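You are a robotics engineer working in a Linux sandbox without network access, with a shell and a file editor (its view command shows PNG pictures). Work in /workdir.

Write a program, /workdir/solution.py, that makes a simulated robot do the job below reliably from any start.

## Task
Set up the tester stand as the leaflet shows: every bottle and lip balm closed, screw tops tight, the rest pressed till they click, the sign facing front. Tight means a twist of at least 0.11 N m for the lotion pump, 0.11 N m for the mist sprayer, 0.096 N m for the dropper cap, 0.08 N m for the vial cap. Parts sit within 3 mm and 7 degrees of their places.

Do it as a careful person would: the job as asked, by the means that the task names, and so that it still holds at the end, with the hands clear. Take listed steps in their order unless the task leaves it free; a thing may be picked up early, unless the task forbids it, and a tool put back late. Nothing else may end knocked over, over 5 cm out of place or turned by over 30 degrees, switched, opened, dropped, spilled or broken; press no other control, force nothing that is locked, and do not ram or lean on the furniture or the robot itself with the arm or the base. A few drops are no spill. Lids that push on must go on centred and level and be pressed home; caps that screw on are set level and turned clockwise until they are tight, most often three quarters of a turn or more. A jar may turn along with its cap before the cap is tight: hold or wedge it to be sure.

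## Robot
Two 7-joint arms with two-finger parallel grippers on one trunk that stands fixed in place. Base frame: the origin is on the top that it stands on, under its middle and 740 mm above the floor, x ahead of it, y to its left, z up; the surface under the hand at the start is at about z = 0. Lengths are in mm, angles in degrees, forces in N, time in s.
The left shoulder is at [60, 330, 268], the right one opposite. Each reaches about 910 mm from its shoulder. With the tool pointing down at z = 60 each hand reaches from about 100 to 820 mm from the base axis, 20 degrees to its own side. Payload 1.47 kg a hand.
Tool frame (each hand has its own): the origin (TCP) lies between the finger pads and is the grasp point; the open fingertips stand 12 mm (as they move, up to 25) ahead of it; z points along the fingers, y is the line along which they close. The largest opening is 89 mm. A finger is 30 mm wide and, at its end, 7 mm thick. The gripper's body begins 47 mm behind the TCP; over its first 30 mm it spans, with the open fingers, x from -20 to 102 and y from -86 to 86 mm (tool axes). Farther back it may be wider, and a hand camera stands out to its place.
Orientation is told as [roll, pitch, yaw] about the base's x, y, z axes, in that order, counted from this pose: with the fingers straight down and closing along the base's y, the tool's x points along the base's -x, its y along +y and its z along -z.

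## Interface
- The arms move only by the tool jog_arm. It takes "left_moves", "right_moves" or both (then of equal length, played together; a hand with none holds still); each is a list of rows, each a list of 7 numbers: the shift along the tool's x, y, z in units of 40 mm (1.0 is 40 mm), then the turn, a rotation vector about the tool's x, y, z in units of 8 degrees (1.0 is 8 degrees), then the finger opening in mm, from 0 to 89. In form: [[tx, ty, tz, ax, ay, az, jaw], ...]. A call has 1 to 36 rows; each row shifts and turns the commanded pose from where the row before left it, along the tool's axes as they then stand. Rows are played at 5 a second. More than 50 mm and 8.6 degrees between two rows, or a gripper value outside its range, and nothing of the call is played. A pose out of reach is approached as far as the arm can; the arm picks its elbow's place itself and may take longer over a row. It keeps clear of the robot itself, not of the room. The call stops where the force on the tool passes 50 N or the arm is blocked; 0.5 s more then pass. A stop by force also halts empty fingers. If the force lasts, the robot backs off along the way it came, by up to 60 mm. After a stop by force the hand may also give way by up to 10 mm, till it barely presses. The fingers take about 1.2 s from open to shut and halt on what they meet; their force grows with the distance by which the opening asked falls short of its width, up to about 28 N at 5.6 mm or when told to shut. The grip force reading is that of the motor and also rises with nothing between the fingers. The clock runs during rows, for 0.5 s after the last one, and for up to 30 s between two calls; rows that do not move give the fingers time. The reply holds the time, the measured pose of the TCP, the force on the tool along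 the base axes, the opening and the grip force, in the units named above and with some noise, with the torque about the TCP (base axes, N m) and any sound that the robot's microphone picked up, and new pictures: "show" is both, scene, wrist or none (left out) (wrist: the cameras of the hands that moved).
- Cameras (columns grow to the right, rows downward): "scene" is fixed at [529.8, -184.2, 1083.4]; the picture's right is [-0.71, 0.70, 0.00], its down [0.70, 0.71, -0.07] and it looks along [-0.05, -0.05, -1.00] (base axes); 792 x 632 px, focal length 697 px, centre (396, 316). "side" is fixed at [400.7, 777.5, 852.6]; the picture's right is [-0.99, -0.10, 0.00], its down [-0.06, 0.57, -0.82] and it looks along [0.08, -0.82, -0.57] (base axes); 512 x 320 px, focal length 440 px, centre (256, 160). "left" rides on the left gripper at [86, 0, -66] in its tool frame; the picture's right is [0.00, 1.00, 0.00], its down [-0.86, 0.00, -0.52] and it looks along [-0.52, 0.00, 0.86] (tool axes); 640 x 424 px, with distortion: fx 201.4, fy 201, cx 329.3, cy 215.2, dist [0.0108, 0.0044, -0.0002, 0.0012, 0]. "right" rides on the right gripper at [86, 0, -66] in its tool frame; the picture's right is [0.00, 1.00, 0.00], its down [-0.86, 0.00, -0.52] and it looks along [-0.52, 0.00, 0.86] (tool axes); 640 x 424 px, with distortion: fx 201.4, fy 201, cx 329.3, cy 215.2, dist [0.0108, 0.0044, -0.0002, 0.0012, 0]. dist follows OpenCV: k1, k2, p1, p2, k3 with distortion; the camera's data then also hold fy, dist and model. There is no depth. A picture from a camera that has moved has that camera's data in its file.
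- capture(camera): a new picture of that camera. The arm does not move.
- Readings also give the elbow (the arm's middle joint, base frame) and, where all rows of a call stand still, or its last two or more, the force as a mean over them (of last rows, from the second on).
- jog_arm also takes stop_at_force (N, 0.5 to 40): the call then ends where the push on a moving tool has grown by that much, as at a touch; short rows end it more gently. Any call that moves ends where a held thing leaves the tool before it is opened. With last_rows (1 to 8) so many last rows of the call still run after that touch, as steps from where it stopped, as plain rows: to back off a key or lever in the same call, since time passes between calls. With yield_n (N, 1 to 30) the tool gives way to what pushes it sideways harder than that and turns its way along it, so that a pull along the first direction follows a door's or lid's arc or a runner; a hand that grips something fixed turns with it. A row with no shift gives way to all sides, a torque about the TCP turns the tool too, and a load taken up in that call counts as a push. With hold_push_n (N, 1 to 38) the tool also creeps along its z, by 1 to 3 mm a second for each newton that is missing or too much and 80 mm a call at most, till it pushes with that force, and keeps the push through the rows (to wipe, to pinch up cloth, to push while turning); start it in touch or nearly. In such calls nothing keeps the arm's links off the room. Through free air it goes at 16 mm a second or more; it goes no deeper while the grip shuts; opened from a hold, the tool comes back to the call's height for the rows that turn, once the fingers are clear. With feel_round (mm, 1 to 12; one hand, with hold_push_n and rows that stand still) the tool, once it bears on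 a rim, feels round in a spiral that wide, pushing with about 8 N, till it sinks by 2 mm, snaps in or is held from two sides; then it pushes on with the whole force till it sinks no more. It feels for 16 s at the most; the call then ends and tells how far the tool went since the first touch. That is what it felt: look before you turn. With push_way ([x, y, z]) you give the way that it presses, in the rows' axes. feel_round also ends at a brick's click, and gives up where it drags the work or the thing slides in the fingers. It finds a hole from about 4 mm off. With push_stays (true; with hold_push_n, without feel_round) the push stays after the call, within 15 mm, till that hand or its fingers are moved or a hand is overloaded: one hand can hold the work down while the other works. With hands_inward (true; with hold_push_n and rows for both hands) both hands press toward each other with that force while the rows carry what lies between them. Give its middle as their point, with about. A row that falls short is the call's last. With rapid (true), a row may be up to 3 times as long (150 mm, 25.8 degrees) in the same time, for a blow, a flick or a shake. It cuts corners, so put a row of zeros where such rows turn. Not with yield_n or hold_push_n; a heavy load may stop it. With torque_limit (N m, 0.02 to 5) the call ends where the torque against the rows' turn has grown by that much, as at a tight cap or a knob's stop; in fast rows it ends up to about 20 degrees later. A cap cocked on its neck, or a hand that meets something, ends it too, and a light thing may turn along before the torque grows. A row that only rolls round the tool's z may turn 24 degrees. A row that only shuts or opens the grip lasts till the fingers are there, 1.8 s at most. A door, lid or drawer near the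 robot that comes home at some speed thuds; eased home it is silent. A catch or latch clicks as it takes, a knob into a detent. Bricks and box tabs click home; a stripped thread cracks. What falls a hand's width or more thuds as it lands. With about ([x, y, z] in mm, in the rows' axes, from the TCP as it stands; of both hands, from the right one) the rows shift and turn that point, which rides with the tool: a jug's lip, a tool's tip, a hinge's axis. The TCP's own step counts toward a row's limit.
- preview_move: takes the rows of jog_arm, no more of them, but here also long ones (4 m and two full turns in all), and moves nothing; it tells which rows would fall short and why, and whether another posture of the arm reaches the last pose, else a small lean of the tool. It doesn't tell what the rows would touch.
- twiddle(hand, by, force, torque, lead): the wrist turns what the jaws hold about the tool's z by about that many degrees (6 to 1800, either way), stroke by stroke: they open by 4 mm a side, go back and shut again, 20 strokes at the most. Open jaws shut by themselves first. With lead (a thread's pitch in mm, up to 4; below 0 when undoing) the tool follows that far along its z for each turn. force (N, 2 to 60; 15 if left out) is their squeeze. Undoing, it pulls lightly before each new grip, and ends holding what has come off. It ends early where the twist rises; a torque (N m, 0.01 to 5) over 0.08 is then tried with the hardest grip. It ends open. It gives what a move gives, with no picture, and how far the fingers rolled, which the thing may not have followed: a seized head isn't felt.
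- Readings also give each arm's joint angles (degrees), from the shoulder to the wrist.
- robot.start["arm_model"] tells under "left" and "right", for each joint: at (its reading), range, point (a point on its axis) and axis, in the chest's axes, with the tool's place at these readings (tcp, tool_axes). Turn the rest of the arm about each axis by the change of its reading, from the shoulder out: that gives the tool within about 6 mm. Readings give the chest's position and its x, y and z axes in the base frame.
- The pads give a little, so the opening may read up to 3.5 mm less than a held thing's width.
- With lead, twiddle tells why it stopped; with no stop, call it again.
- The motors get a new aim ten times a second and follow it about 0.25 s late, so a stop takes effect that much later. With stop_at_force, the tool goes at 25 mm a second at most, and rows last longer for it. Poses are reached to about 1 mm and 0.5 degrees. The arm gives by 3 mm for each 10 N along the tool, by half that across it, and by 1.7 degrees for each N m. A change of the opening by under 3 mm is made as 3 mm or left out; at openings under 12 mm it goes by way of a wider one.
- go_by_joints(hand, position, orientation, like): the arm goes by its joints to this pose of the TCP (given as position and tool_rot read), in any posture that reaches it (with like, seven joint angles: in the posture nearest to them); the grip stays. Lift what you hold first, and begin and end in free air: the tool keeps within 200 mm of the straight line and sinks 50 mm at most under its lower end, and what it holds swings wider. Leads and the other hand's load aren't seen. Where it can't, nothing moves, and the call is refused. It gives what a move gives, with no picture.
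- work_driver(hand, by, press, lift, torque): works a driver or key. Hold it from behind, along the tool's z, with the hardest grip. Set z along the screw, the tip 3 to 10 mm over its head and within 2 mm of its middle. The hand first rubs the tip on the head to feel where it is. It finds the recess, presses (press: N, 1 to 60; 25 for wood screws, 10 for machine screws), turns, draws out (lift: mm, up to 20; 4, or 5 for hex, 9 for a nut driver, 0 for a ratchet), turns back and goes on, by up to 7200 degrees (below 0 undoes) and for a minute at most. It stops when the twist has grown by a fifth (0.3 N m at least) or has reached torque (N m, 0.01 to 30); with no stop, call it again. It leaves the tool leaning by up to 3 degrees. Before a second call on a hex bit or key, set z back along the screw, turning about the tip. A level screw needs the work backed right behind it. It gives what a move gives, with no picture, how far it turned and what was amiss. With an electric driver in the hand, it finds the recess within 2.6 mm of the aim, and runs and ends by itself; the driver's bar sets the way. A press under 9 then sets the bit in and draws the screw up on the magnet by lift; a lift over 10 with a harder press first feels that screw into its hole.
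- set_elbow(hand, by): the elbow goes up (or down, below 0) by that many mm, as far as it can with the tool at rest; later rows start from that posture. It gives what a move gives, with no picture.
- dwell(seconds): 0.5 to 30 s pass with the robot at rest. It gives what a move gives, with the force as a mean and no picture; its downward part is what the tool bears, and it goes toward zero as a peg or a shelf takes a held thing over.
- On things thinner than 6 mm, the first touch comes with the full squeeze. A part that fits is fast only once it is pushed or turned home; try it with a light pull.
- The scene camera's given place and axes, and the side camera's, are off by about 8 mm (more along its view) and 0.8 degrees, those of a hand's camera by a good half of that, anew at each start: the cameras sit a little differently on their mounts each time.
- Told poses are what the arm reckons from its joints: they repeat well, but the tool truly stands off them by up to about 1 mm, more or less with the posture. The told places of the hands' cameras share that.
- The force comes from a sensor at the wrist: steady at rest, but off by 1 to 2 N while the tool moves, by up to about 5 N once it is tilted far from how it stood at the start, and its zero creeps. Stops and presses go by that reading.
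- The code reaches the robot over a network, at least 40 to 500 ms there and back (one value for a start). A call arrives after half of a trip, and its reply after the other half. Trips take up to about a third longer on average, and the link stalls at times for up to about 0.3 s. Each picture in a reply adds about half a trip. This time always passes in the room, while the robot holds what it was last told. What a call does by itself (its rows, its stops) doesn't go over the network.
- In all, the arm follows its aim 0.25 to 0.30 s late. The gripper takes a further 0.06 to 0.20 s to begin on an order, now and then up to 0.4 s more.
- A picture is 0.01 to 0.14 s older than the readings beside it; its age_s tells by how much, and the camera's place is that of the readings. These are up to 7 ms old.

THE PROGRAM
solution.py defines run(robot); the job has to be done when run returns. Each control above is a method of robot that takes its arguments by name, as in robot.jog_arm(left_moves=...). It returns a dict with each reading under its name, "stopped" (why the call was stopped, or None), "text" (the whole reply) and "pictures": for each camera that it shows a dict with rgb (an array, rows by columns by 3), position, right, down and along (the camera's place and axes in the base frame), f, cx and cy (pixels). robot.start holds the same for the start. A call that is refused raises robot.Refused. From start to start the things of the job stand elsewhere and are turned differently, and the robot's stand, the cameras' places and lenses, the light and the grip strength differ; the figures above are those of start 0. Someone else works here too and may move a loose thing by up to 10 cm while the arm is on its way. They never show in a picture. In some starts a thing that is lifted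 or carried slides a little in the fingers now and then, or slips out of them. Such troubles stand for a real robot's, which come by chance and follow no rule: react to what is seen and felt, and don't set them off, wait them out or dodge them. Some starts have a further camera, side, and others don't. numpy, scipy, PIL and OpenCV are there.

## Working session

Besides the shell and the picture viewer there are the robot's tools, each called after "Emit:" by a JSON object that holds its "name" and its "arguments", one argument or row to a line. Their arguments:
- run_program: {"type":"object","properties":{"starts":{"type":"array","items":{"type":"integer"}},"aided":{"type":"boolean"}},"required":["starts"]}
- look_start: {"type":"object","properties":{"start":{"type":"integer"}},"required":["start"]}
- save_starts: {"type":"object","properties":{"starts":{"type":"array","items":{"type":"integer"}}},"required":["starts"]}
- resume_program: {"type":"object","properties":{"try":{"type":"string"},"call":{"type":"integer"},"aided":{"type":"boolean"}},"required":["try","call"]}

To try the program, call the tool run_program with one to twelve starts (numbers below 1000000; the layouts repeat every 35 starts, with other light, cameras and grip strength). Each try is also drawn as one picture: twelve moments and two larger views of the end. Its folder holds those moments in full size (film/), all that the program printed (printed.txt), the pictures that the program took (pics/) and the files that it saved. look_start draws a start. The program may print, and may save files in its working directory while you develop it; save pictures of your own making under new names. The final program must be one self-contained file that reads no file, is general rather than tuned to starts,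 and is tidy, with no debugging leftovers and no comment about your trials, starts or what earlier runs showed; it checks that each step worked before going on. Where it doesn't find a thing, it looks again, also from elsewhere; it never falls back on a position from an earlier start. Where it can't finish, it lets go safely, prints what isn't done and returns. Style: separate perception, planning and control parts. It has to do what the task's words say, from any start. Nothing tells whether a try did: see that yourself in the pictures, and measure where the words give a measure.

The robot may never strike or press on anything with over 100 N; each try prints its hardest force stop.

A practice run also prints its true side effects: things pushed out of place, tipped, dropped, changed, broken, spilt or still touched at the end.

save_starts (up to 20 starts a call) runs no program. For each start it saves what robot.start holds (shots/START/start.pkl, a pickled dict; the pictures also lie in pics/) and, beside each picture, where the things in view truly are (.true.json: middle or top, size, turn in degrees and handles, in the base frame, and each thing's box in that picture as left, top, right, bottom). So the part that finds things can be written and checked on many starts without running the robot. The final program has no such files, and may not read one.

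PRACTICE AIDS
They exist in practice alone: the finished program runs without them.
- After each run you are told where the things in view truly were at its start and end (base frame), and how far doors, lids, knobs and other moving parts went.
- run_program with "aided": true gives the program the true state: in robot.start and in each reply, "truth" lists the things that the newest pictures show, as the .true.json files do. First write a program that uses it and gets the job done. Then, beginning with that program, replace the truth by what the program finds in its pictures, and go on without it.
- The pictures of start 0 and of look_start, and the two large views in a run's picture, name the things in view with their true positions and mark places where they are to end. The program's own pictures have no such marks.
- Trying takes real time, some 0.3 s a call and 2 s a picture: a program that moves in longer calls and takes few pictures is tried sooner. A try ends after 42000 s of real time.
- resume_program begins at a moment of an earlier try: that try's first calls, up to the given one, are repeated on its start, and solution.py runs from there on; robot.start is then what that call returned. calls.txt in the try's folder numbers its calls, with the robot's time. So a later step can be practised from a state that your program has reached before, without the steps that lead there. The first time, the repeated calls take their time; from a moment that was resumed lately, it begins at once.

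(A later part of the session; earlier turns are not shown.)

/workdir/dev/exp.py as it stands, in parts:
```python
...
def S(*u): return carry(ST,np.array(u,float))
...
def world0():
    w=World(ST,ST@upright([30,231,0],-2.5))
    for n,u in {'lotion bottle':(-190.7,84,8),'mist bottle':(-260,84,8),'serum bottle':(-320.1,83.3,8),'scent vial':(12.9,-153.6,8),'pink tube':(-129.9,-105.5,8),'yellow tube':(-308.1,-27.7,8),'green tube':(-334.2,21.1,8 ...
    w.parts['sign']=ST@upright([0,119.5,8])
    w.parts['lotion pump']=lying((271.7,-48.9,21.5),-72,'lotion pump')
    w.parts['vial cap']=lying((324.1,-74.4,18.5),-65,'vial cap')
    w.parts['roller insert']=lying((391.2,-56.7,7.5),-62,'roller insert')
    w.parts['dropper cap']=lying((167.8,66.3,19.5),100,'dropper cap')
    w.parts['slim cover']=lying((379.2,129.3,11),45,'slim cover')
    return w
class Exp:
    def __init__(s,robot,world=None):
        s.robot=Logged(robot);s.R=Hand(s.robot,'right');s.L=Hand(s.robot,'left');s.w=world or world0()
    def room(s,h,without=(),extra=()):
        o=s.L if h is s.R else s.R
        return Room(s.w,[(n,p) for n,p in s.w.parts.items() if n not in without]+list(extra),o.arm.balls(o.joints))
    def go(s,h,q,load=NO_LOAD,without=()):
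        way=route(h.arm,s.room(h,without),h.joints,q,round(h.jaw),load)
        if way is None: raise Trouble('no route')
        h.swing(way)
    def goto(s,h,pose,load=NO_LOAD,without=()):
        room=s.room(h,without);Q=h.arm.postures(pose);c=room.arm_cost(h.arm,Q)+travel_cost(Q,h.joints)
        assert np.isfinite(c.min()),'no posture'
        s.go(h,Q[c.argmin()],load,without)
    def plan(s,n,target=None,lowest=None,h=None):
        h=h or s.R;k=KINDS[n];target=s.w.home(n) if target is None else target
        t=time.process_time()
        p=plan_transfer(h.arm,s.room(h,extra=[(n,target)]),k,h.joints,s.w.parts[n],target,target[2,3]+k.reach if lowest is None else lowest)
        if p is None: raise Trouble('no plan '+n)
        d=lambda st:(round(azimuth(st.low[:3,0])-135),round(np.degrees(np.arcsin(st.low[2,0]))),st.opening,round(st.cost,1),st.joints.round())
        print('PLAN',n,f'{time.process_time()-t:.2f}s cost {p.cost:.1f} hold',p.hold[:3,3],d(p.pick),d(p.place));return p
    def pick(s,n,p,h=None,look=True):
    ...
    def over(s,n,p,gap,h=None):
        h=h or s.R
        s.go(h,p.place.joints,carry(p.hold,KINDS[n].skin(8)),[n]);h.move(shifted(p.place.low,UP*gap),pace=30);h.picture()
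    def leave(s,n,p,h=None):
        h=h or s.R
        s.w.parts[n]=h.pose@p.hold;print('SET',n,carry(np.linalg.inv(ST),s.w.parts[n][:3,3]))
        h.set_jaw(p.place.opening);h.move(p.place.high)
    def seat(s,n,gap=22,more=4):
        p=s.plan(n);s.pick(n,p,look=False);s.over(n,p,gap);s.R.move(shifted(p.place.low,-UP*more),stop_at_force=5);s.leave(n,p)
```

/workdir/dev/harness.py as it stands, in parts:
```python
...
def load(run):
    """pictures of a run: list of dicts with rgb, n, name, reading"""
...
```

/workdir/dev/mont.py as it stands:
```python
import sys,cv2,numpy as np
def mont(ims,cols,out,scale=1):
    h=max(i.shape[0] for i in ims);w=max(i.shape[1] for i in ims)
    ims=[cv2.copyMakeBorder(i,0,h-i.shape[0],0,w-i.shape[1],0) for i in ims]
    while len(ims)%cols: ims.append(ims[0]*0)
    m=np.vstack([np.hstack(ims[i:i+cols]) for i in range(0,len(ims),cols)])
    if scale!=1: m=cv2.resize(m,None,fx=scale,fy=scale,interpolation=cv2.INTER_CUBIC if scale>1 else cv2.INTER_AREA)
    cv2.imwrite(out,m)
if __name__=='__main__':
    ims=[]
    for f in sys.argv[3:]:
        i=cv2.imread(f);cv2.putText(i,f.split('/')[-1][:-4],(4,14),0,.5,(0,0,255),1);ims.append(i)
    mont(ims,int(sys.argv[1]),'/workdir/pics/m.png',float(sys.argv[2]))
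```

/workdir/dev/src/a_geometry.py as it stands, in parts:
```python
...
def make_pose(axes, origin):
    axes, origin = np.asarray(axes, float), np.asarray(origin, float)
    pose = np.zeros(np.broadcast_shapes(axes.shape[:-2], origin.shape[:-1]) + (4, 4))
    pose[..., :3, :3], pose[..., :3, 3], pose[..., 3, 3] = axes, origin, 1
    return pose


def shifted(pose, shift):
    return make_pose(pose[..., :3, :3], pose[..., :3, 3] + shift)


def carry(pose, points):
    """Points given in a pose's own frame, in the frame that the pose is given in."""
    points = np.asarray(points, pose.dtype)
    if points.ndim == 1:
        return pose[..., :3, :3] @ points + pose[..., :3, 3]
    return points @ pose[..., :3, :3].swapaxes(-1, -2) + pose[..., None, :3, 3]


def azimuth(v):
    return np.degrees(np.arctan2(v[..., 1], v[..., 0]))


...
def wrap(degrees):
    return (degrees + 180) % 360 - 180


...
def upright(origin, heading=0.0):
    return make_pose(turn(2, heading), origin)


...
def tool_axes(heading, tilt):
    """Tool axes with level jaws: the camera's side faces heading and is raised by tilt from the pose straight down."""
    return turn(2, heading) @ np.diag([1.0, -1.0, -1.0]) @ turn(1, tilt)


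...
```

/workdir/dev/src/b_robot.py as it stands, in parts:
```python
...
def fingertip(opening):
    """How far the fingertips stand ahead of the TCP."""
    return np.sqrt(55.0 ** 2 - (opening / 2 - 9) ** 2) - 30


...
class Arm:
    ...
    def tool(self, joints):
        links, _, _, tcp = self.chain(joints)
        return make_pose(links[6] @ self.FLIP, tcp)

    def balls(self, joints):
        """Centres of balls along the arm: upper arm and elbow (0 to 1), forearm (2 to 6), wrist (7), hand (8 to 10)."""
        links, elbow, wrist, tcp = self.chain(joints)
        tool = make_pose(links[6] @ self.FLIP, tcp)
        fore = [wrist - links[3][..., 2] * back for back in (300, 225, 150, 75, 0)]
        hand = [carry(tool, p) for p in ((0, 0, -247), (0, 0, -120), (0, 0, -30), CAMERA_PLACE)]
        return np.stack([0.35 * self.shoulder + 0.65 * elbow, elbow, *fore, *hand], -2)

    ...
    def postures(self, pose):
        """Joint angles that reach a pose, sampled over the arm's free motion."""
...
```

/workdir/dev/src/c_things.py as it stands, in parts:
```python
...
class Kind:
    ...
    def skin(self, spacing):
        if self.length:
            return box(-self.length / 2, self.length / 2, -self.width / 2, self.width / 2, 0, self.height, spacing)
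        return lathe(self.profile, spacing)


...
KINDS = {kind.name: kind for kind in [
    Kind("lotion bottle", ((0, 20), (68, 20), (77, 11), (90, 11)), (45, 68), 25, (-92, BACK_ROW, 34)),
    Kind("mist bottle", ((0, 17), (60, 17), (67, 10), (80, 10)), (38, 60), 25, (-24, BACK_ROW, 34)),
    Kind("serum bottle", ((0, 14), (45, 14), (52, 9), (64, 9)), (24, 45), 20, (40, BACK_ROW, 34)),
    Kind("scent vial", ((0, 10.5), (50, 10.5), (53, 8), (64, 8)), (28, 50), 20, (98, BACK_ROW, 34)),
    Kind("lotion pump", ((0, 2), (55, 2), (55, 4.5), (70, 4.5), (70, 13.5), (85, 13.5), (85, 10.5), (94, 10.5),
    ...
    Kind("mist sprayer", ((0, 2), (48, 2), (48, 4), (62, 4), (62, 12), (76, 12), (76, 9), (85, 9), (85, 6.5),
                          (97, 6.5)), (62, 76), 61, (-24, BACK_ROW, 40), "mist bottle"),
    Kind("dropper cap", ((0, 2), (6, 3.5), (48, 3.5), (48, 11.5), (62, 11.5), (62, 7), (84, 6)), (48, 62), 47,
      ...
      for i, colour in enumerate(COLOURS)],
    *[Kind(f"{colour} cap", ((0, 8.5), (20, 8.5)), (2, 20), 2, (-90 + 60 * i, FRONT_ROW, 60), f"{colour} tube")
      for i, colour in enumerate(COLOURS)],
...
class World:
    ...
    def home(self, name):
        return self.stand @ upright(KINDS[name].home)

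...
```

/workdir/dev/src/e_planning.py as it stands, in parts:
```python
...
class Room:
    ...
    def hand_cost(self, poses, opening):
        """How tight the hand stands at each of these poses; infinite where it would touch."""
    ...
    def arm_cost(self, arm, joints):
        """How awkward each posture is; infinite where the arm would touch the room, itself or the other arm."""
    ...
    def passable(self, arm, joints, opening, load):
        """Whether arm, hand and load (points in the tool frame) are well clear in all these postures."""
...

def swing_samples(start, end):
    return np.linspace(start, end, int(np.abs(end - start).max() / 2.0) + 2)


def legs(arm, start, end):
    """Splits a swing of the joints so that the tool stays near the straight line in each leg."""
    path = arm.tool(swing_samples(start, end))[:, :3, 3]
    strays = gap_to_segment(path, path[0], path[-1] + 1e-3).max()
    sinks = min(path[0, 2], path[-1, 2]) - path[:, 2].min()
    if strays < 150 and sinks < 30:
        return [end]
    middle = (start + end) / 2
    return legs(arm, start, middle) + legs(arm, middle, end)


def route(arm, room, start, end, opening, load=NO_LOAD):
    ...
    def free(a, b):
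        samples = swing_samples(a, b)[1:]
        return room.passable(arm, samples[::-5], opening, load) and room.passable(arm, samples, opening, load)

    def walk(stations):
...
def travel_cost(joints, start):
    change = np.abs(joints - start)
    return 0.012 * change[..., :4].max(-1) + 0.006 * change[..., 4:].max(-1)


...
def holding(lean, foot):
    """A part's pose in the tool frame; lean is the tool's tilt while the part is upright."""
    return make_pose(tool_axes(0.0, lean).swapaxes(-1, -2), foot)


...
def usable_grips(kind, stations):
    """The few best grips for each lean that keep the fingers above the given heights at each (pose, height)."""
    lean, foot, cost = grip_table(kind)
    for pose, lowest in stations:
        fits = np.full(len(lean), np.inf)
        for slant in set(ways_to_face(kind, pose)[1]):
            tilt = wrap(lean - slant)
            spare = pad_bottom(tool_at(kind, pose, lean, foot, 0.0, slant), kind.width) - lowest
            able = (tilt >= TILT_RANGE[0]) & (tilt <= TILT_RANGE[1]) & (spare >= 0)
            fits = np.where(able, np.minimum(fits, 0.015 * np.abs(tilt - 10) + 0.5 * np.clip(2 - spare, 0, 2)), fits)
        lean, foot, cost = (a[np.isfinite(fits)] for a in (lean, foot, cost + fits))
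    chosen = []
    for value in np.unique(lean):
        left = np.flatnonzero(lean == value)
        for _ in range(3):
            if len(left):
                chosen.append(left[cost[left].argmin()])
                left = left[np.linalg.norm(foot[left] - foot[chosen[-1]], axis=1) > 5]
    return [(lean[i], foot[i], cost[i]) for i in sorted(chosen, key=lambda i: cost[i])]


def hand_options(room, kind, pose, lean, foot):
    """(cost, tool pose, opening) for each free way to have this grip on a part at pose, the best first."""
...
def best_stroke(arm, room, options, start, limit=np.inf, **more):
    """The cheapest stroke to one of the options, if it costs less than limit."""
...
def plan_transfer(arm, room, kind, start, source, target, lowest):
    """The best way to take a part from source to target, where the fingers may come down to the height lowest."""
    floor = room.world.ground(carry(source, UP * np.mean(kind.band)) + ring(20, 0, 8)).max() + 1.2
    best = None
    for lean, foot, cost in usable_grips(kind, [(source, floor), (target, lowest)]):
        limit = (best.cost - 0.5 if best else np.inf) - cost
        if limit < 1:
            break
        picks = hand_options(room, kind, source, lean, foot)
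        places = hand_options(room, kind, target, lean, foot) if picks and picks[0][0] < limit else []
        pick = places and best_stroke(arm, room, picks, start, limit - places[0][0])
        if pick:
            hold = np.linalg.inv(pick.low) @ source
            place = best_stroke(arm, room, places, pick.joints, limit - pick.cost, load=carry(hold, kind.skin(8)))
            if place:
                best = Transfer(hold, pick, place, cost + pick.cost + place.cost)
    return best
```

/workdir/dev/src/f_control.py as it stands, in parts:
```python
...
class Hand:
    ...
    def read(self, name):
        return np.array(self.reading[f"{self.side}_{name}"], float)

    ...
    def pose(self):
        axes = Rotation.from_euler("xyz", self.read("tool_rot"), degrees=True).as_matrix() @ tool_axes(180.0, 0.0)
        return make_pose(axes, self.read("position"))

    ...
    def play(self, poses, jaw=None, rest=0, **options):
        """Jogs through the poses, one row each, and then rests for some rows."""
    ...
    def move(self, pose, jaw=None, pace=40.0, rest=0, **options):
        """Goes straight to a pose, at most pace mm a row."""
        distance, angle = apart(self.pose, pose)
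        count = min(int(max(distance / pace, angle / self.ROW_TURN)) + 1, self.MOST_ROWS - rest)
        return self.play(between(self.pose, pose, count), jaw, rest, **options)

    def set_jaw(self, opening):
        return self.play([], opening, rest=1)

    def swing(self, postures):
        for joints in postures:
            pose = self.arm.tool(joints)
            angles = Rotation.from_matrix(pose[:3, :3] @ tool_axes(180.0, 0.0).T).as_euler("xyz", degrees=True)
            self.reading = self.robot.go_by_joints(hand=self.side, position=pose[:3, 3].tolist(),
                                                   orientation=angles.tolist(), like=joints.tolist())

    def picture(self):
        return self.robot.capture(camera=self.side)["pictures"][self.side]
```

```bash
cd /workdir/dev; cat > t2.py <<'E'
from exp import *
class Fake:
    Refused=Exception
    start=pickle.load(open('/workdir/shots/0/start.pkl','rb'))
x=Exp(Fake());sys.stdout=sys.__stdout__
x.L.reading=dict(x.L.reading);x.L.reading['left_joint angles']=[0,-20,0,110,0,90,0]
for n in list(KINDS)[:4]: x.w.parts[n]=x.w.home(n)
for n in ('lotion pump','dropper cap'):
    k=KINDS[n];src=x.w.parts[n];tg=x.w.home(n);room=x.room(x.R,extra=[(n,tg)])
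    G=usable_grips(k,[(src,9.2),(tg,tg[2,3]+k.reach)]);seen=set()
    for lean,foot,c in sorted(G,key=lambda g:g[0]):
        if lean in seen or lean%15: continue
        seen.add(lean)
        a=hand_options(room,k,src,lean,foot);b=hand_options(room,k,tg,lean,foot)
        sa=best_stroke(x.R.arm,room,a,x.R.joints);sb=best_stroke(x.R.arm,room,b,x.R.joints)
        print(n,lean,foot,round(c,1),len(a),a and a[0][0],sa and round(sa.cost,1),'|',len(b),b and b[0][0],sb and round(sb.cost,1))
E
python t2.py
```

```text
lotion pump -60.0 [74.6  0.  62.1] 8.0 0 [] None | 27 1.0 2.0
lotion pump -45.0 [57.8  0.  79.6] 10.1 0 [] None | 32 1.0 1.7
lotion pump -30.0 [35.7 -0.  91.9] 8.9 0 [] None | 36 1.0 1.5
lotion pump -15.0 [14.1 -0.  96.7] 5.9 0 [] None | 36 1.0 1.5
lotion pump 0.0 [-6.  -0.  94.8] 2.9 0 [] None | 36 1.0 1.5
lotion pump 30.0 [-35.7   0.   91.9] 8.9 0 [] None | 36 1.0 1.6
lotion pump 45.0 [-57.8  -0.   79.6] 10.1 0 [] None | 36 1.0 1.7
lotion pump 60.0 [-74.6  -0.   62.1] 8.0 0 [] None | 36 1.0 2.0
lotion pump 75.0 [-83.9  -0.   40.4] 3.1 0 [] None | 29 1.0 2.0
lotion pump 90.0 [-86.5  -0.   15.8] 3.0 0 [] None | 15 1.0 3.0
dropper cap -15.0 [ 8.2 -0.  75.1] 6.8 0 [] None | 36 0.3 0.8
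dropper cap 0.0 [-9.  -0.  72.4] 3.1 0 [] None | 36 1.0 1.4
dropper cap 75.0 [-62.1  -0.   34.7] 4.2 0 [] None | 9 1.0 1.9
dropper cap 90.0 [-64.   -0.   17.4] 3.1 0 [] None | 4 1.0 3.5
```

```bash
cd /workdir; sed -i 's/((0, 8.5), (20, 8.5)), (2, 20), 2/((0, 8.5), (16, 8.5)), (2, 16), 2/' dev/src/c_things.py; cat > solution.py <<'E'
import sys; sys.path.insert(0,'/workdir/dev')
from exp import *
def run(robot):
    x=Exp(robot);R,L=x.R,x.L
    x.goto(L,make_pose(tool_axes(-60,20),[400,200,250]))
    for n in list(KINDS)[:4]: x.seat(n)
    n='mist sprayer';p=x.plan(n);x.pick(n,p);x.over(n,p,85)
    x.goto(L,make_pose(tool_axes(-95,95),[560,-100,110]));L.picture()
    R.move(shifted(p.place.low,UP*25),stop_at_force=4);L.picture();R.picture()
    R.move(shifted(p.place.low,-UP*10),stop_at_force=4);L.picture();R.picture()
    x.robot.dwell(seconds=1)
    x.leave(n,p);L.picture()
E
```

```text
(no output)
```

Emit:
{"name": "run_program", "arguments": {
  "starts": [0]
}}

```text
start 0: the program ran to its end; ended at 108 s after 74 calls; force stops 0; side effects: none; picture: runs/009_start0/film.png
truly, at the start (base frame, mm): lotion bottle middle [591.0, -527.0, 53.0], turned 135.0 degrees; mist bottle middle [640.0, -576.0, 48.0], turned 135.0 degrees; serum bottle middle [683.0, -618.0, 40.0], turned 135.0 degrees; scent vial middle [615.0, -215.0, 40.0], turned 170.0 degrees; lip balm tube middle [682.0, -350.0, 38.0], turned 8.0 degrees; lip balm tube middle [753.0, -531.0, 38.0], turned -63.0 degrees; lip balm tube middle [737.0, -584.0, 38.0], turned -96.0 degrees; lip balm tube middle [627.0, -259.0, 38.0], turned -117.0 degrees; header sign middle [432.0, -417.0, 63.0], turned 135.0 degrees; lotion pump middle [358.0, -106.0, 22.0], turned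 -116.0 degrees; wide clear cover middle [436.0, -153.0, 22.0], turned 108.0 degrees; mist sprayer middle [274.0, -218.0, 60.0], turned 135.0 degrees; slim clear cover middle [156.0, -156.0, 11.0], turned -116.0 degrees; dropper cap middle [350.0, -261.0, 20.0], turned -123.0 degrees; roller insert middle [279.0, -16.0, 8.0], turned -61.0 degrees; vial cap middle [339.0, -51.0, 19.0], turned 75.0 degrees
truly, at the end (base frame, mm): lotion bottle middle [569.0, -410.0, 79.0], turned 154.0 degrees; mist bottle middle [521.0, -362.0, 74.0], turned 135.0 degrees; serum bottle middle [476.0, -317.0, 66.0], turned 136.0 degrees; scent vial middle [435.0, -276.0, 66.0], turned 170.0 degrees; lip balm tube middle [682.0, -350.0, 38.0], turned 8.0 degrees; lip balm tube middle [753.0, -531.0, 38.0], turned -63.0 degrees; lip balm tube middle [737.0, -584.0, 38.0], turned -96.0 degrees; lip balm tube middle [627.0, -259.0, 38.0], turned -117.0 degrees; header sign middle [432.0, -417.0, 63.0], turned 135.0 degrees; lotion pump middle [352.0, -103.0, 22.0], turned 153.0 degrees; wide clear cover middle [436.0, -153.0, 22.0], turned 108.0 degrees; mist sprayer middle [511.0, -378.0, 103.0], turned 141.0 degrees; slim clear cover middle [156.0, -156.0, 11.0], turned -116.0 degrees; dropper cap middle [350.0, -260.0, 20.0], turned 147.0 degrees; roller insert middle [279.0, -16.0, 8.0], turned -61.0 degrees; vial cap middle [336.0, -51.0, 19.0], turned 164.0 degrees
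```

```bash
cd /workdir; grep -v PLAN runs/009_start0/out.txt | tail -24 | cut -c1-230; grep -o 'dq[0-9]*' runs/009_start0/out.txt | tr '\n' ' '; ls runs/009_start0/pics/*png | tail -9 | tr '\n' ' '; python dev/mont.py 3 0.8 $(ls runs/009_start0/pics/*png | tail -9)
```

```text
#52 85s R go_by_j dq2  p[273.3,-223.4,156.5] r[-0,20,90] F[0.3,0.5,-0.4] M[-0.090,0.050,0.000] w38.7 g0 
#53 pic right
#54 86s R jog1  p[274.6,-222.5,127.2] r[0,20,90] F[0.1,0.3,-0.3] M[-0.040,0.000,0.010] w42.1 g0 
#55 pic right
#56 88s R jog1 {'stop_at_force': 6} p[273.6,-223.0,101.8] r[0,20,90] F[0.3,0.4,-0.3] M[-0.070,0.030,0.010] w42.1 g0 
#57 90s R jog1  p[273.5,-223.0,101.8] r[0,20,90] F[0.1,0.2,0.1] M[-0.050,0.020,0.010] w23.7 g28 
#58 91s R jog2  p[274.2,-222.6,157.0] r[0,20,90] F[0.2,0.3,-0.7] M[-0.060,0.010,0.000] w23.7 g28 
#59 92s R go_by_j dq5  p[330.5,-2.7,302.5] r[-27,21,124] F[0.3,0.5,-0.2] M[-0.060,0.030,-0.070] w24.7 g28 
#60 95s R go_by_j dq0  p[521.4,-364.9,250.0] r[-0,20,100] F[0.1,0.2,-0.3] M[-0.030,0.000,0.000] w24.7 g28 
#61 96s R jog2  p[522.0,-367.3,215.9] r[0,20,100] F[0.1,0.3,-0.4] M[-0.050,0.010,0.020] w24.7 g28 
#62 pic right
#63 99s L go_by_j dq0  p[560.4,-100.2,110.5] r[180,85,-96] F[-0.2,0.5,-0.3] M[-0.040,0.000,0.030] w88.9 g0 
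#64 pic left
#65 102s R jog2 {'stop_at_force': 4} p[522.3,-365.9,156.0] r[0,20,100] F[0.1,0.2,-0.2] M[-0.060,0.020,0.010] w24.7 g28 
#66 pic left
#67 pic right
#68 104s R jog1 {'stop_at_force': 4} p[522.2,-366.2,153.3] r[0,20,100] F[-0.1,0.3,0.6] M[-0.050,0.010,0.000] w24.7 g28 STOP1 touch
#69 pic left
#70 pic right
#71 106s R dwell {'seconds': 1} p[522.2,-366.3,153.2] r[0,20,100] F[0.1,0.2,0.2] M[-0.060,0.030,-0.010] w24.7 g28 
SET mist sprayer [-24.4  16.2  62.4]
#72 107s R jog1  p[521.9,-366.1,153.2] r[0,20,100] F[0.1,0.1,-0.2] M[-0.030,0.020,0.010] w41.6 g0 
#73 108s R jog3  p[522.1,-365.7,250.1] r[-0,20,100] F[0.0,0.1,-0.3] M[-0.040,-0.040,0.020] w41.6 g0 
#74 pic left
dq1 dq2 dq2 dq3 dq1 dq3 dq2 dq10 dq2 dq0 dq0 dq2 dq5 dq0 dq0 runs/009_start0/pics/066_right.png runs/009_start0/pics/068_right.png runs/009_start0/pics/077_right.png runs/009_start0/pics/079_left.png runs/009_start0/pics/082_left.png runs/009_start0/pics/083_right.png runs/009_start0/pics/085_left.png runs/009_start0/pics/086_right.png runs/009_start0/pics/091_left.png 
```

View /workdir/pics/m.png

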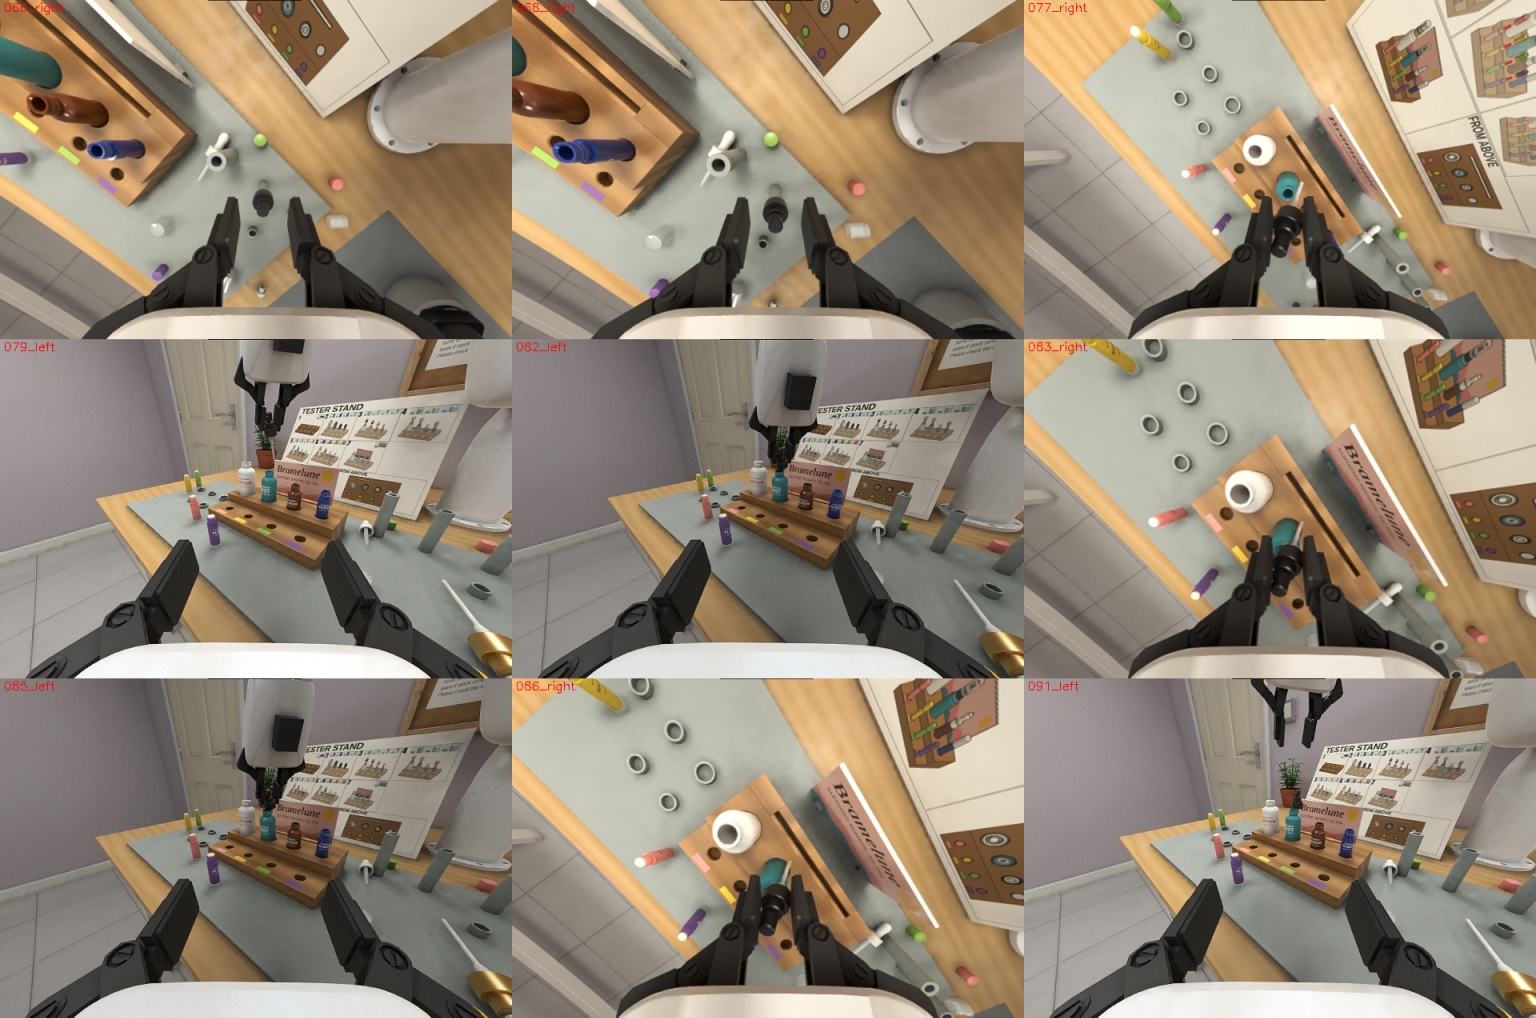

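```bash
cd /workdir; python - <<'E'
import re
p='dev/src/e_planning.py';s=open(p).read()
s=s.replace('''def swing_samples(start, end):
    return np.linspace(start, end, int(np.abs(end - start).max() / 2.0) + 2)
''','''def swing_samples(arm, start, end, spacing):
    """Postures along a swing of the joints, so many that the hand moves by about spacing mm between two."""
    marks = arm.balls(np.linspace(start, end, 13))[:, 7:]
    return np.linspace(start, end, int(12 * np.linalg.norm(np.diff(marks, axis=0), axis=2).max() / spacing) + 2)
''')
s=s.replace("path = arm.tool(swing_samples(start, end))[:, :3, 3]","path = arm.tool(np.linspace(start, end, 30))[:, :3, 3]")
s=s.replace('''        samples = swing_samples(a, b)[1:]
        return room.passable(arm, samples[::-5], opening, load) and room.passable(arm, samples, opening, load)
''','''        samples = swing_samples(arm, a, b, 12)[1:]
        return room.passable(arm, samples[::-7], opening, load) and room.passable(arm, samples, opening, load)
''')
s=s.replace('''        pick = places and best_stroke(arm, room, picks, start, limit - places[0][0])
        if pick:
            hold = np.linalg.inv(pick.low) @ source
            place = best_stroke(arm, room, places, pick.joints, limit - pick.cost, load=carry(hold, kind.skin(8)))
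''','''        load = carry(holding(lean, foot), kind.skin(8))
        pick = places and best_stroke(arm, room, picks, start, limit - places[0][0], load=load)
        if pick:
            hold = np.linalg.inv(pick.low) @ source
            place = best_stroke(arm, room, places, pick.joints, limit - pick.cost, load=load)
''')
s=s.replace("limit = (best.cost - 0.5 if best else np.inf) - cost\n        if limit < 1:","limit = (best.cost - 1.0 if best else np.inf) - cost\n        if limit < 2:")
s=s.replace("0.015 * np.abs(tilt - 10)","0.02 * np.abs(tilt)")
open(p,'w').write(s)
p='dev/src/c_things.py';s=open(p).read()
s=s.replace("(62, 76), 61,","(62, 76), 55,")
open(p,'w').write(s)
p='dev/exp.py';s=open(p).read()
s=s.replace("    return w\n","    return w\ndef resumed(w,names):\n    for n in names: w.parts[n]=w.home(n)\n",1)
open(p,'w').write(s)
E
cat > solution.py <<'E'
import sys; sys.path.insert(0,'/workdir/dev')
from exp import *
def run(robot):
    x=Exp(robot);R,L=x.R,x.L;resumed(x.w,list(KINDS)[:4])
    n='mist sprayer';p=x.plan(n);x.pick(n,p,look=False);x.over(n,p,95)
    x.goto(L,make_pose(tool_axes(-95,100),[565,-170,105]));L.picture()
    R.move(shifted(p.place.low,UP*25),stop_at_force=4);L.picture()
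    R.move(shifted(p.place.low,-UP*10),stop_at_force=4);L.picture();R.picture()
    x.leave(n,p);L.picture()
E
grep -n "SET scent" -A3 runs/009_start0/out.txt | cut -c1-100
```

```text
57:SET scent vial [97.3 17.3 34.2]
58-#50 78s R jog1  p[434.4,-268.8,88.0] r[-0,10,90] F[0.1,0.2,-0.1] M[-0.020,0.010,0.010] w38.7 g0 
59-#51 79s R jog3  p[434.5,-267.4,174.2] r[-0,10,90] F[0.0,0.6,-0.1] M[-0.080,0.010,0.030] w38.7 g0 
60-PLAN mist sprayer 4.24s cost 5.6 hold [-35.6   0.   83.8] (-225, 20, 42, np.float64(1.5), array([
```

Emit:
{"name": "resume_program", "arguments": {
  "try": "009_start0",
  "call": 51
}}

```text
start 0: the program crashed; ended at 99 s after 10 calls; force stops 0; side effects: testers mist pump is still touched; picture: runs/010_start0/film.png
truly, at the start (base frame, mm): lotion bottle middle [591.0, -527.0, 53.0], turned 135.0 degrees; mist bottle middle [640.0, -576.0, 48.0], turned 135.0 degrees; serum bottle middle [683.0, -618.0, 40.0], turned 135.0 degrees; scent vial middle [615.0, -215.0, 40.0], turned 170.0 degrees; lip balm tube middle [682.0, -350.0, 38.0], turned 8.0 degrees; lip balm tube middle [753.0, -531.0, 38.0], turned -63.0 degrees; lip balm tube middle [737.0, -584.0, 38.0], turned -96.0 degrees; lip balm tube middle [627.0, -259.0, 38.0], turned -117.0 degrees; header sign middle [432.0, -417.0, 63.0], turned 135.0 degrees; lotion pump middle [358.0, -106.0, 22.0], turned -116.0 degrees; wide clear cover middle [436.0, -153.0, 22.0], turned 108.0 degrees; mist sprayer middle [274.0, -218.0, 60.0], turned 135.0 degrees; slim clear cover middle [156.0, -156.0, 11.0], turned -116.0 degrees; dropper cap middle [350.0, -261.0, 20.0], turned -123.0 degrees; roller insert middle [279.0, -16.0, 8.0], turned -61.0 degrees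; vial cap middle [339.0, -51.0, 19.0], turned 75.0 degrees
truly, at the end (base frame, mm): lotion bottle middle [569.0, -410.0, 79.0], turned 154.0 degrees; mist bottle middle [521.0, -362.0, 74.0], turned 135.0 degrees; serum bottle middle [476.0, -317.0, 66.0], turned 136.0 degrees; scent vial middle [435.0, -276.0, 66.0], turned 170.0 degrees; lip balm tube middle [682.0, -350.0, 38.0], turned 8.0 degrees; lip balm tube middle [753.0, -531.0, 38.0], turned -63.0 degrees; lip balm tube middle [737.0, -584.0, 38.0], turned -96.0 degrees; lip balm tube middle [627.0, -259.0, 38.0], turned -117.0 degrees; header sign middle [431.0, -417.0, 63.0], turned 135.0 degrees; lotion pump middle [352.0, -103.0, 22.0], turned 153.0 degrees; wide clear cover middle [436.0, -153.0, 22.0], turned 108.0 degrees; mist sprayer middle [520.0, -361.0, 183.0], turned 75.0 degrees; slim clear cover middle [156.0, -156.0, 11.0], turned -116.0 degrees; dropper cap middle [350.0, -260.0, 20.0], turned 147.0 degrees; roller insert middle [279.0, -16.0, 8.0], turned -61.0 degrees; vial cap middle [336.0, -51.0, 19.0], turned 164.0 degrees
Traceback (most recent call last):
  File "solution.py", line 6, in run
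    x.goto(L,make_pose(tool_axes(-95,100),[565,-170,105]));L.picture()
    ~~~~~~^^^^^^^^^^^^^^^^^^^^^^^^^^^^^^^^^^^^^^^^^^^^^^^^
  File "/workdir/dev/exp.py", line 32, in goto
    assert np.isfinite(c.min()),'no posture'
           ~~~~~~~~~~~^^^^^^^^^
AssertionError: no posture
```

```bash
cd /workdir; cat >> dev/exp.py <<'E'
    def side(s,h,target,dists=(150,180,210,250,300),tilts=(95,110,80),without=()):
        room=s.room(h,without);best=None
        for d in dists:
          for t in tilts:
            for hd in range(0,360,15):
                ax=tool_axes(hd,t);cam=target-d*(ax@[-.52,0,.86]);pose=make_pose(ax,cam-ax@CAMERA_PLACE)
                if room.hand_cost(pose[None],round(h.jaw))[0]>0 or pose[2,3]<70: continue
                Q=h.arm.postures(pose)
                if not len(Q): continue
                c=room.arm_cost(h.arm,Q)+.3*travel_cost(Q,h.joints)+d/30
                if best is None or c.min()<best[0]: best=(c.min(),Q[c.argmin()],d,t,hd)
        print('SIDE',best);s.go(h,best[1],without=without);return h.picture()
    def twist(s,by,per=10,h=None,**kw):
        h=h or s.R;p=h.pose;n=int(np.ceil(abs(by)/per))
        return h.play([p@upright([0,0,0],by*(i+1)/n) for i in range(n)],**kw)
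E
cat > solution.py <<'E'
import sys; sys.path.insert(0,'/workdir/dev')
from exp import *
def run(robot):
    x=Exp(robot);R,L=x.R,x.L;resumed(x.w,list(KINDS)[:4])
    n='mist sprayer';p=x.plan(n);x.pick(n,p,look=False);x.over(n,p,95)
    x.side(L,S(-24,16,130))
    R.move(shifted(p.place.low,UP*25),stop_at_force=4);L.picture()
    R.move(shifted(p.place.low,-UP*10),stop_at_force=4);L.picture();R.picture()
    x.leave(n,p);L.picture()
E
```

```text
(no output)
```

Emit:
{"name": "resume_program", "arguments": {
  "try": "009_start0",
  "call": 51
}}

```text
start 0: the program ran to its end; ended at 113 s after 21 calls; force stops 0; side effects: none; picture: runs/011_start0/film.png
truly, at the start (base frame, mm): lotion bottle middle [591.0, -527.0, 53.0], turned 135.0 degrees; mist bottle middle [640.0, -576.0, 48.0], turned 135.0 degrees; serum bottle middle [683.0, -618.0, 40.0], turned 135.0 degrees; scent vial middle [615.0, -215.0, 40.0], turned 170.0 degrees; lip balm tube middle [682.0, -350.0, 38.0], turned 8.0 degrees; lip balm tube middle [753.0, -531.0, 38.0], turned -63.0 degrees; lip balm tube middle [737.0, -584.0, 38.0], turned -96.0 degrees; lip balm tube middle [627.0, -259.0, 38.0], turned -117.0 degrees; header sign middle [432.0, -417.0, 63.0], turned 135.0 degrees; lotion pump middle [358.0, -106.0, 22.0], turned -116.0 degrees; wide clear cover middle [436.0, -153.0, 22.0], turned 108.0 degrees; mist sprayer middle [274.0, -218.0, 60.0], turned 135.0 degrees; slim clear cover middle [156.0, -156.0, 11.0], turned -116.0 degrees; dropper cap middle [350.0, -261.0, 20.0], turned -123.0 degrees; roller insert middle [279.0, -16.0, 8.0], turned -61.0 degrees; vial cap middle [339.0, -51.0, 19.0], turned 75.0 degrees
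truly, at the end (base frame, mm): lotion bottle middle [569.0, -410.0, 79.0], turned 154.0 degrees; mist bottle middle [521.0, -362.0, 74.0], turned 135.0 degrees; serum bottle middle [476.0, -317.0, 66.0], turned 136.0 degrees; scent vial middle [435.0, -276.0, 66.0], turned 170.0 degrees; lip balm tube middle [682.0, -350.0, 38.0], turned 8.0 degrees; lip balm tube middle [753.0, -531.0, 38.0], turned -63.0 degrees; lip balm tube middle [737.0, -584.0, 38.0], turned -96.0 degrees; lip balm tube middle [627.0, -259.0, 38.0], turned -117.0 degrees; header sign middle [432.0, -417.0, 63.0], turned 135.0 degrees; lotion pump middle [352.0, -103.0, 22.0], turned 153.0 degrees; wide clear cover middle [436.0, -153.0, 22.0], turned 108.0 degrees; mist sprayer middle [521.0, -362.0, 98.0], turned 76.0 degrees; slim clear cover middle [156.0, -156.0, 11.0], turned -116.0 degrees; dropper cap middle [350.0, -260.0, 20.0], turned 147.0 degrees; roller insert middle [279.0, -16.0, 8.0], turned -61.0 degrees; vial cap middle [336.0, -51.0, 19.0], turned 164.0 degrees
```

```bash
cd /workdir; cat runs/011_start0/out.txt | cut -c1-250; python - <<'E'
import sys;sys.path.insert(0,'/workdir/dev')
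from harness import *;from mont import mont;import cv2
P=[p for p in load('011') if p['n']>0]
mont([cv2.resize(p['rgb'][100:330,230:430,::-1] if p['name']=='left' else p['rgb'][150:380,230:430,::-1],None,fx=2.4,fy=2.4,interpolation=cv2.INTER_CUBIC) for p in P],3,'pics/m.png')
E
```

```text
PLAN mist sprayer 5.22s cost 4.6 hold [ 6.   0.  83.2] (-215, -5, 42, np.float64(2.3), array([-80.,  36., 126., 137., 153., -65., -37.])) (-275, -5, 42, np.float64(2.0), array([-48.,  43.,  75.,  84., 139., -79., -13.]))
#1 87s R go_by_j dq1  p[543.5,-79.0,345.3] r[-56,-42,121] F[0.4,-0.6,0.4] M[-0.050,0.050,0.000] w38.7 g0 
#2 90s R go_by_j dq3  p[273.8,-219.5,214.0] r[-0,-5,100] F[0.2,0.2,-0.3] M[-0.030,0.040,0.010] w38.7 g0 
#3 91s R jog1  p[273.7,-219.3,213.9] r[-0,-5,100] F[0.4,0.1,-0.2] M[-0.020,0.060,0.010] w42.1 g0 
#4 93s R jog4  p[274.3,-219.5,118.7] r[0,-5,100] F[0.3,0.0,0.1] M[-0.010,0.040,0.000] w42.1 g0 
#5 94s R jog1 {'stop_at_force': 6} p[274.7,-219.3,95.4] r[0,-5,100] F[0.3,0.0,-0.1] M[0.000,0.040,0.000] w42.1 g0 
#6 96s R jog1  p[274.6,-219.3,95.1] r[0,-5,100] F[0.2,0.2,-0.2] M[-0.030,0.040,0.000] w23.9 g28 
#7 97s R jog3  p[274.2,-219.3,212.9] r[0,-5,100] F[0.1,0.1,-0.4] M[-0.020,0.010,-0.010] w23.9 g28 
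#8 99s R go_by_j dq1  p[520.3,-362.8,242.8] r[0,-5,40] F[0.1,0.2,-0.4] M[-0.040,0.010,0.000] w23.9 g28 
#9 100s R jog1  p[519.4,-361.0,217.8] r[0,-5,40] F[0.1,0.2,-0.6] M[-0.020,0.010,-0.010] w23.9 g28 
#10 pic right
SIDE (np.float64(6.527598965864016), array([  14.3,   77.8,   43.6,   60.4,   68.9,   57. , -132. ]), 180, 95, 255)
#11 103s L go_by_j dq1  p[672.6,-31.8,418.7] r[-41,46,59] F[0.5,0.4,-1.2] M[-0.150,-0.010,-0.080] w88.9 g0 
#12 104s L go_by_j dq1  p[543.9,-274.9,130.2] r[-179,85,-104] F[-0.9,0.6,0.3] M[0.020,0.010,0.130] w88.9 g0 
#13 pic left
#14 108s R jog2 {'stop_at_force': 4} p[519.5,-362.8,148.2] r[0,-5,40] F[0.2,0.1,-0.4] M[-0.020,0.030,-0.010] w23.9 g28 
#15 pic left
#16 110s R jog1 {'stop_at_force': 4} p[520.3,-362.8,133.3] r[0,-5,40] F[-0.3,-0.4,0.7] M[-0.070,0.040,-0.010] w23.9 g28 STOP1 touch
#17 pic left
#18 pic right
SET mist sprayer [-24.7  16.9  49.9]
#19 111s R jog1  p[520.4,-362.6,133.2] r[0,-5,40] F[0.1,0.1,0.0] M[-0.020,0.020,0.000] w42.1 g0 
#20 113s R jog3  p[519.4,-362.3,242.8] r[-0,-5,40] F[0.3,0.0,-0.2] M[0.000,0.040,0.000] w42.1 g0 
#21 pic left
```

View /workdir/pics/m.png

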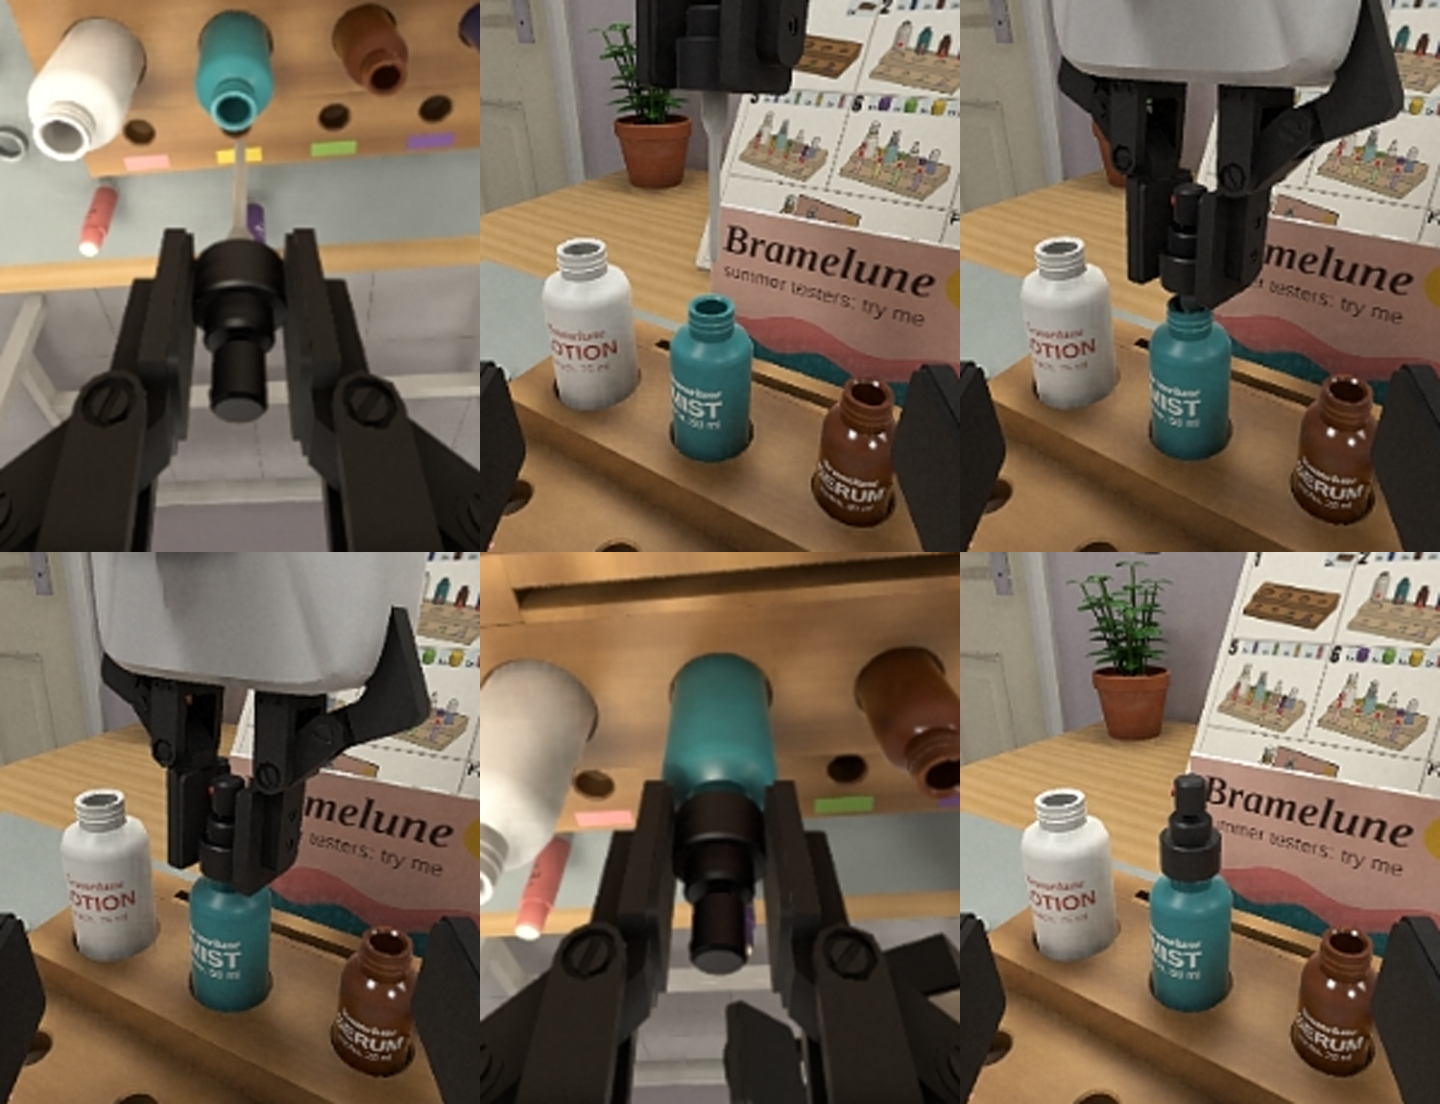

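```bash
cd /workdir; cat >> dev/exp.py <<'E'
    def plan_turn(s,n,tipz,by=180,h=None):
        h=h or s.R;k=KINDS[n];room=s.room(h);c=s.w.parts[n][:3,3].copy();c[2]=tipz+fingertip(k.width);op=round(k.width+12)
        hd=np.arange(0,360,10.);poses=make_pose(tool_axes(hd,0.),c);cost=room.hand_cost(poses,op);print('turn costs',cost)
        opts=sorted([(max(cost[(i-j)%36] for j in range(by//10+1)),poses[i],op) for i in range(36)],key=lambda o:o[0])
        st=best_stroke(h.arm,room,[o for o in opts if np.isfinite(o[0])],h.joints,turn_by=by);print('TURN',azimuth(st.low[:3,0])-135,st.cost,st.joints);return st
    def crop(s,files):pass
E
cat > dev/show.py <<'E'
import sys;sys.path.insert(0,'/workdir/dev')
from harness import *;from mont import mont;import cv2
run,cam,x0,y0,w,h,sc,cols=sys.argv[1:9];x0,y0,w,h,cols=map(int,(x0,y0,w,h,cols));sel=[int(a) for a in sys.argv[9:]]
P=[p for p in load(run) if p['n']>0 and cam in(p['name'],'all') and(not sel or p['n'] in sel)];o=[]
for p in P:
    i=cv2.resize(p['rgb'][y0:y0+h,x0:x0+w,::-1],None,fx=float(sc),fy=float(sc),interpolation=cv2.INTER_CUBIC);cv2.putText(i,str(p['n']),(3,14),0,.5,(0,0,255));o.append(i)
mont(o,cols,'/workdir/pics/m.png')
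E
cat > solution.py <<'E'
import sys; sys.path.insert(0,'/workdir/dev')
from exp import *
def run(robot):
    x=Exp(robot);R,L=x.R,x.L;resumed(x.w,list(KINDS)[:4])
    n='mist sprayer';x.w.parts[n]=upright(S(-24,16.4,49.9))
    x.L.swing([x.L.joints])
    st=x.plan_turn(n,110)
    x.go(R,st.joints)
    for k in range(3):
        R.move(st.low,st.opening,pace=25);R.set_jaw(0);x.robot.dwell(seconds=1);L.picture()
        for i in range(6):
            x.twist(30,rest=3,torque_limit=.2,**({'hold_push_n':4} if k<2 else {'hold_push_n':15}))
            if i%2 or R.stopped: L.picture()
            if R.stopped: break
        R.set_jaw(st.opening);x.twist(wrap(azimuth(R.pose[:3,0])-azimuth(st.low[:3,0])-90)+90 if 0 else -((azimuth(st.low[:3,0])-azimuth(R.pose[:3,0])+30)%360-30),per=20)
    R.move(st.high);L.picture()
E
```

```text
(no output)
```

Emit:
{"name": "resume_program", "arguments": {
  "try": "011_start0",
  "call": 71
}}

```text
start 0: the program crashed; ended at 114 s after 1 calls; force stops 0; side effects: none; picture: runs/012_start0/film.png
truly, at the start (base frame, mm): lotion bottle middle [591.0, -527.0, 53.0], turned 135.0 degrees; mist bottle middle [640.0, -576.0, 48.0], turned 135.0 degrees; serum bottle middle [683.0, -618.0, 40.0], turned 135.0 degrees; scent vial middle [615.0, -215.0, 40.0], turned 170.0 degrees; lip balm tube middle [682.0, -350.0, 38.0], turned 8.0 degrees; lip balm tube middle [753.0, -531.0, 38.0], turned -63.0 degrees; lip balm tube middle [737.0, -584.0, 38.0], turned -96.0 degrees; lip balm tube middle [627.0, -259.0, 38.0], turned -117.0 degrees; header sign middle [432.0, -417.0, 63.0], turned 135.0 degrees; lotion pump middle [358.0, -106.0, 22.0], turned -116.0 degrees; wide clear cover middle [436.0, -153.0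, 22.0], turned 108.0 degrees; mist sprayer middle [274.0, -218.0, 60.0], turned 135.0 degrees; slim clear cover middle [156.0, -156.0, 11.0], turned -116.0 degrees; dropper cap middle [350.0, -261.0, 20.0], turned -123.0 degrees; roller insert middle [279.0, -16.0, 8.0], turned -61.0 degrees; vial cap middle [339.0, -51.0, 19.0], turned 75.0 degrees
truly, at the end (base frame, mm): lotion bottle middle [569.0, -410.0, 79.0], turned 154.0 degrees; mist bottle middle [521.0, -362.0, 74.0], turned 135.0 degrees; serum bottle middle [476.0, -317.0, 66.0], turned 136.0 degrees; scent vial middle [435.0, -276.0, 66.0], turned 170.0 degrees; lip balm tube middle [682.0, -350.0, 38.0], turned 8.0 degrees; lip balm tube middle [753.0, -531.0, 38.0], turned -63.0 degrees; lip balm tube middle [737.0, -584.0, 38.0], turned -96.0 degrees; lip balm tube middle [627.0, -259.0, 38.0], turned -117.0 degrees; header sign middle [432.0, -417.0, 63.0], turned 135.0 degrees; lotion pump middle [352.0, -103.0, 22.0], turned 153.0 degrees; wide clear cover middle [436.0, -153.0, 22.0], turned 108.0 degrees; mist sprayer middle [521.0, -362.0, 98.0], turned 76.0 degrees; slim clear cover middle [156.0, -156.0, 11.0], turned -116.0 degrees; dropper cap middle [350.0, -260.0, 20.0], turned 147.0 degrees; roller insert middle [279.0, -16.0, 8.0], turned -61.0 degrees; vial cap middle [336.0, -51.0, 19.0], turned 164.0 degrees
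Traceback (most recent call last):
  File "solution.py", line 7, in run
    st=x.plan_turn(n,110)
  File "/workdir/dev/exp.py", line 78, in plan_turn
    st=best_stroke(h.arm,room,[o for o in opts if np.isfinite(o[0])],h.joints,turn_by=by);print('TURN',azimuth(st.low[:3,0])-135,st.cost,st.joints);return st
                                                                                                               ^^^^^^
AttributeError: 'NoneType' object has no attribute 'low'
```

```bash
cd /workdir; grep -v ' pic ' runs/012_start0/out.txt | cut -c1-330 | sed "s/'torque_limit': 0.2, 'hold_push_n'://"; python dev/show.py 012 left 270 140 120 160 2 6
```

```text
#1 114s L go_by_j dq0  p[543.8,-274.7,129.5] r[-179,85,-104] F[-0.2,0.5,-0.2] M[-0.020,0.010,0.050] w88.9 g0 
turn costs [2. 4. 2. 5. 4. 4. 5. 1. 1. 2. 1. 1. 5. 4. 4. 5. 2. 4. 2. 4. 2. 5. 4. 4. 5. 1. 1. 2. 1. 1. 5. 4. 4. 5. 2. 4.]Traceback (most recent call last):
  File "/workdir/dev/show.py", line 7, in <module>
    mont(o,cols,'/workdir/pics/m.png')
    ~~~~^^^^^^^^^^^^^^^^^^^^^^^^^^^^^^
  File "/workdir/dev/mont.py", line 3, in mont
    h=max(i.shape[0] for i in ims);w=max(i.shape[1] for i in ims)
ValueError: max() iterable argument is empty
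```

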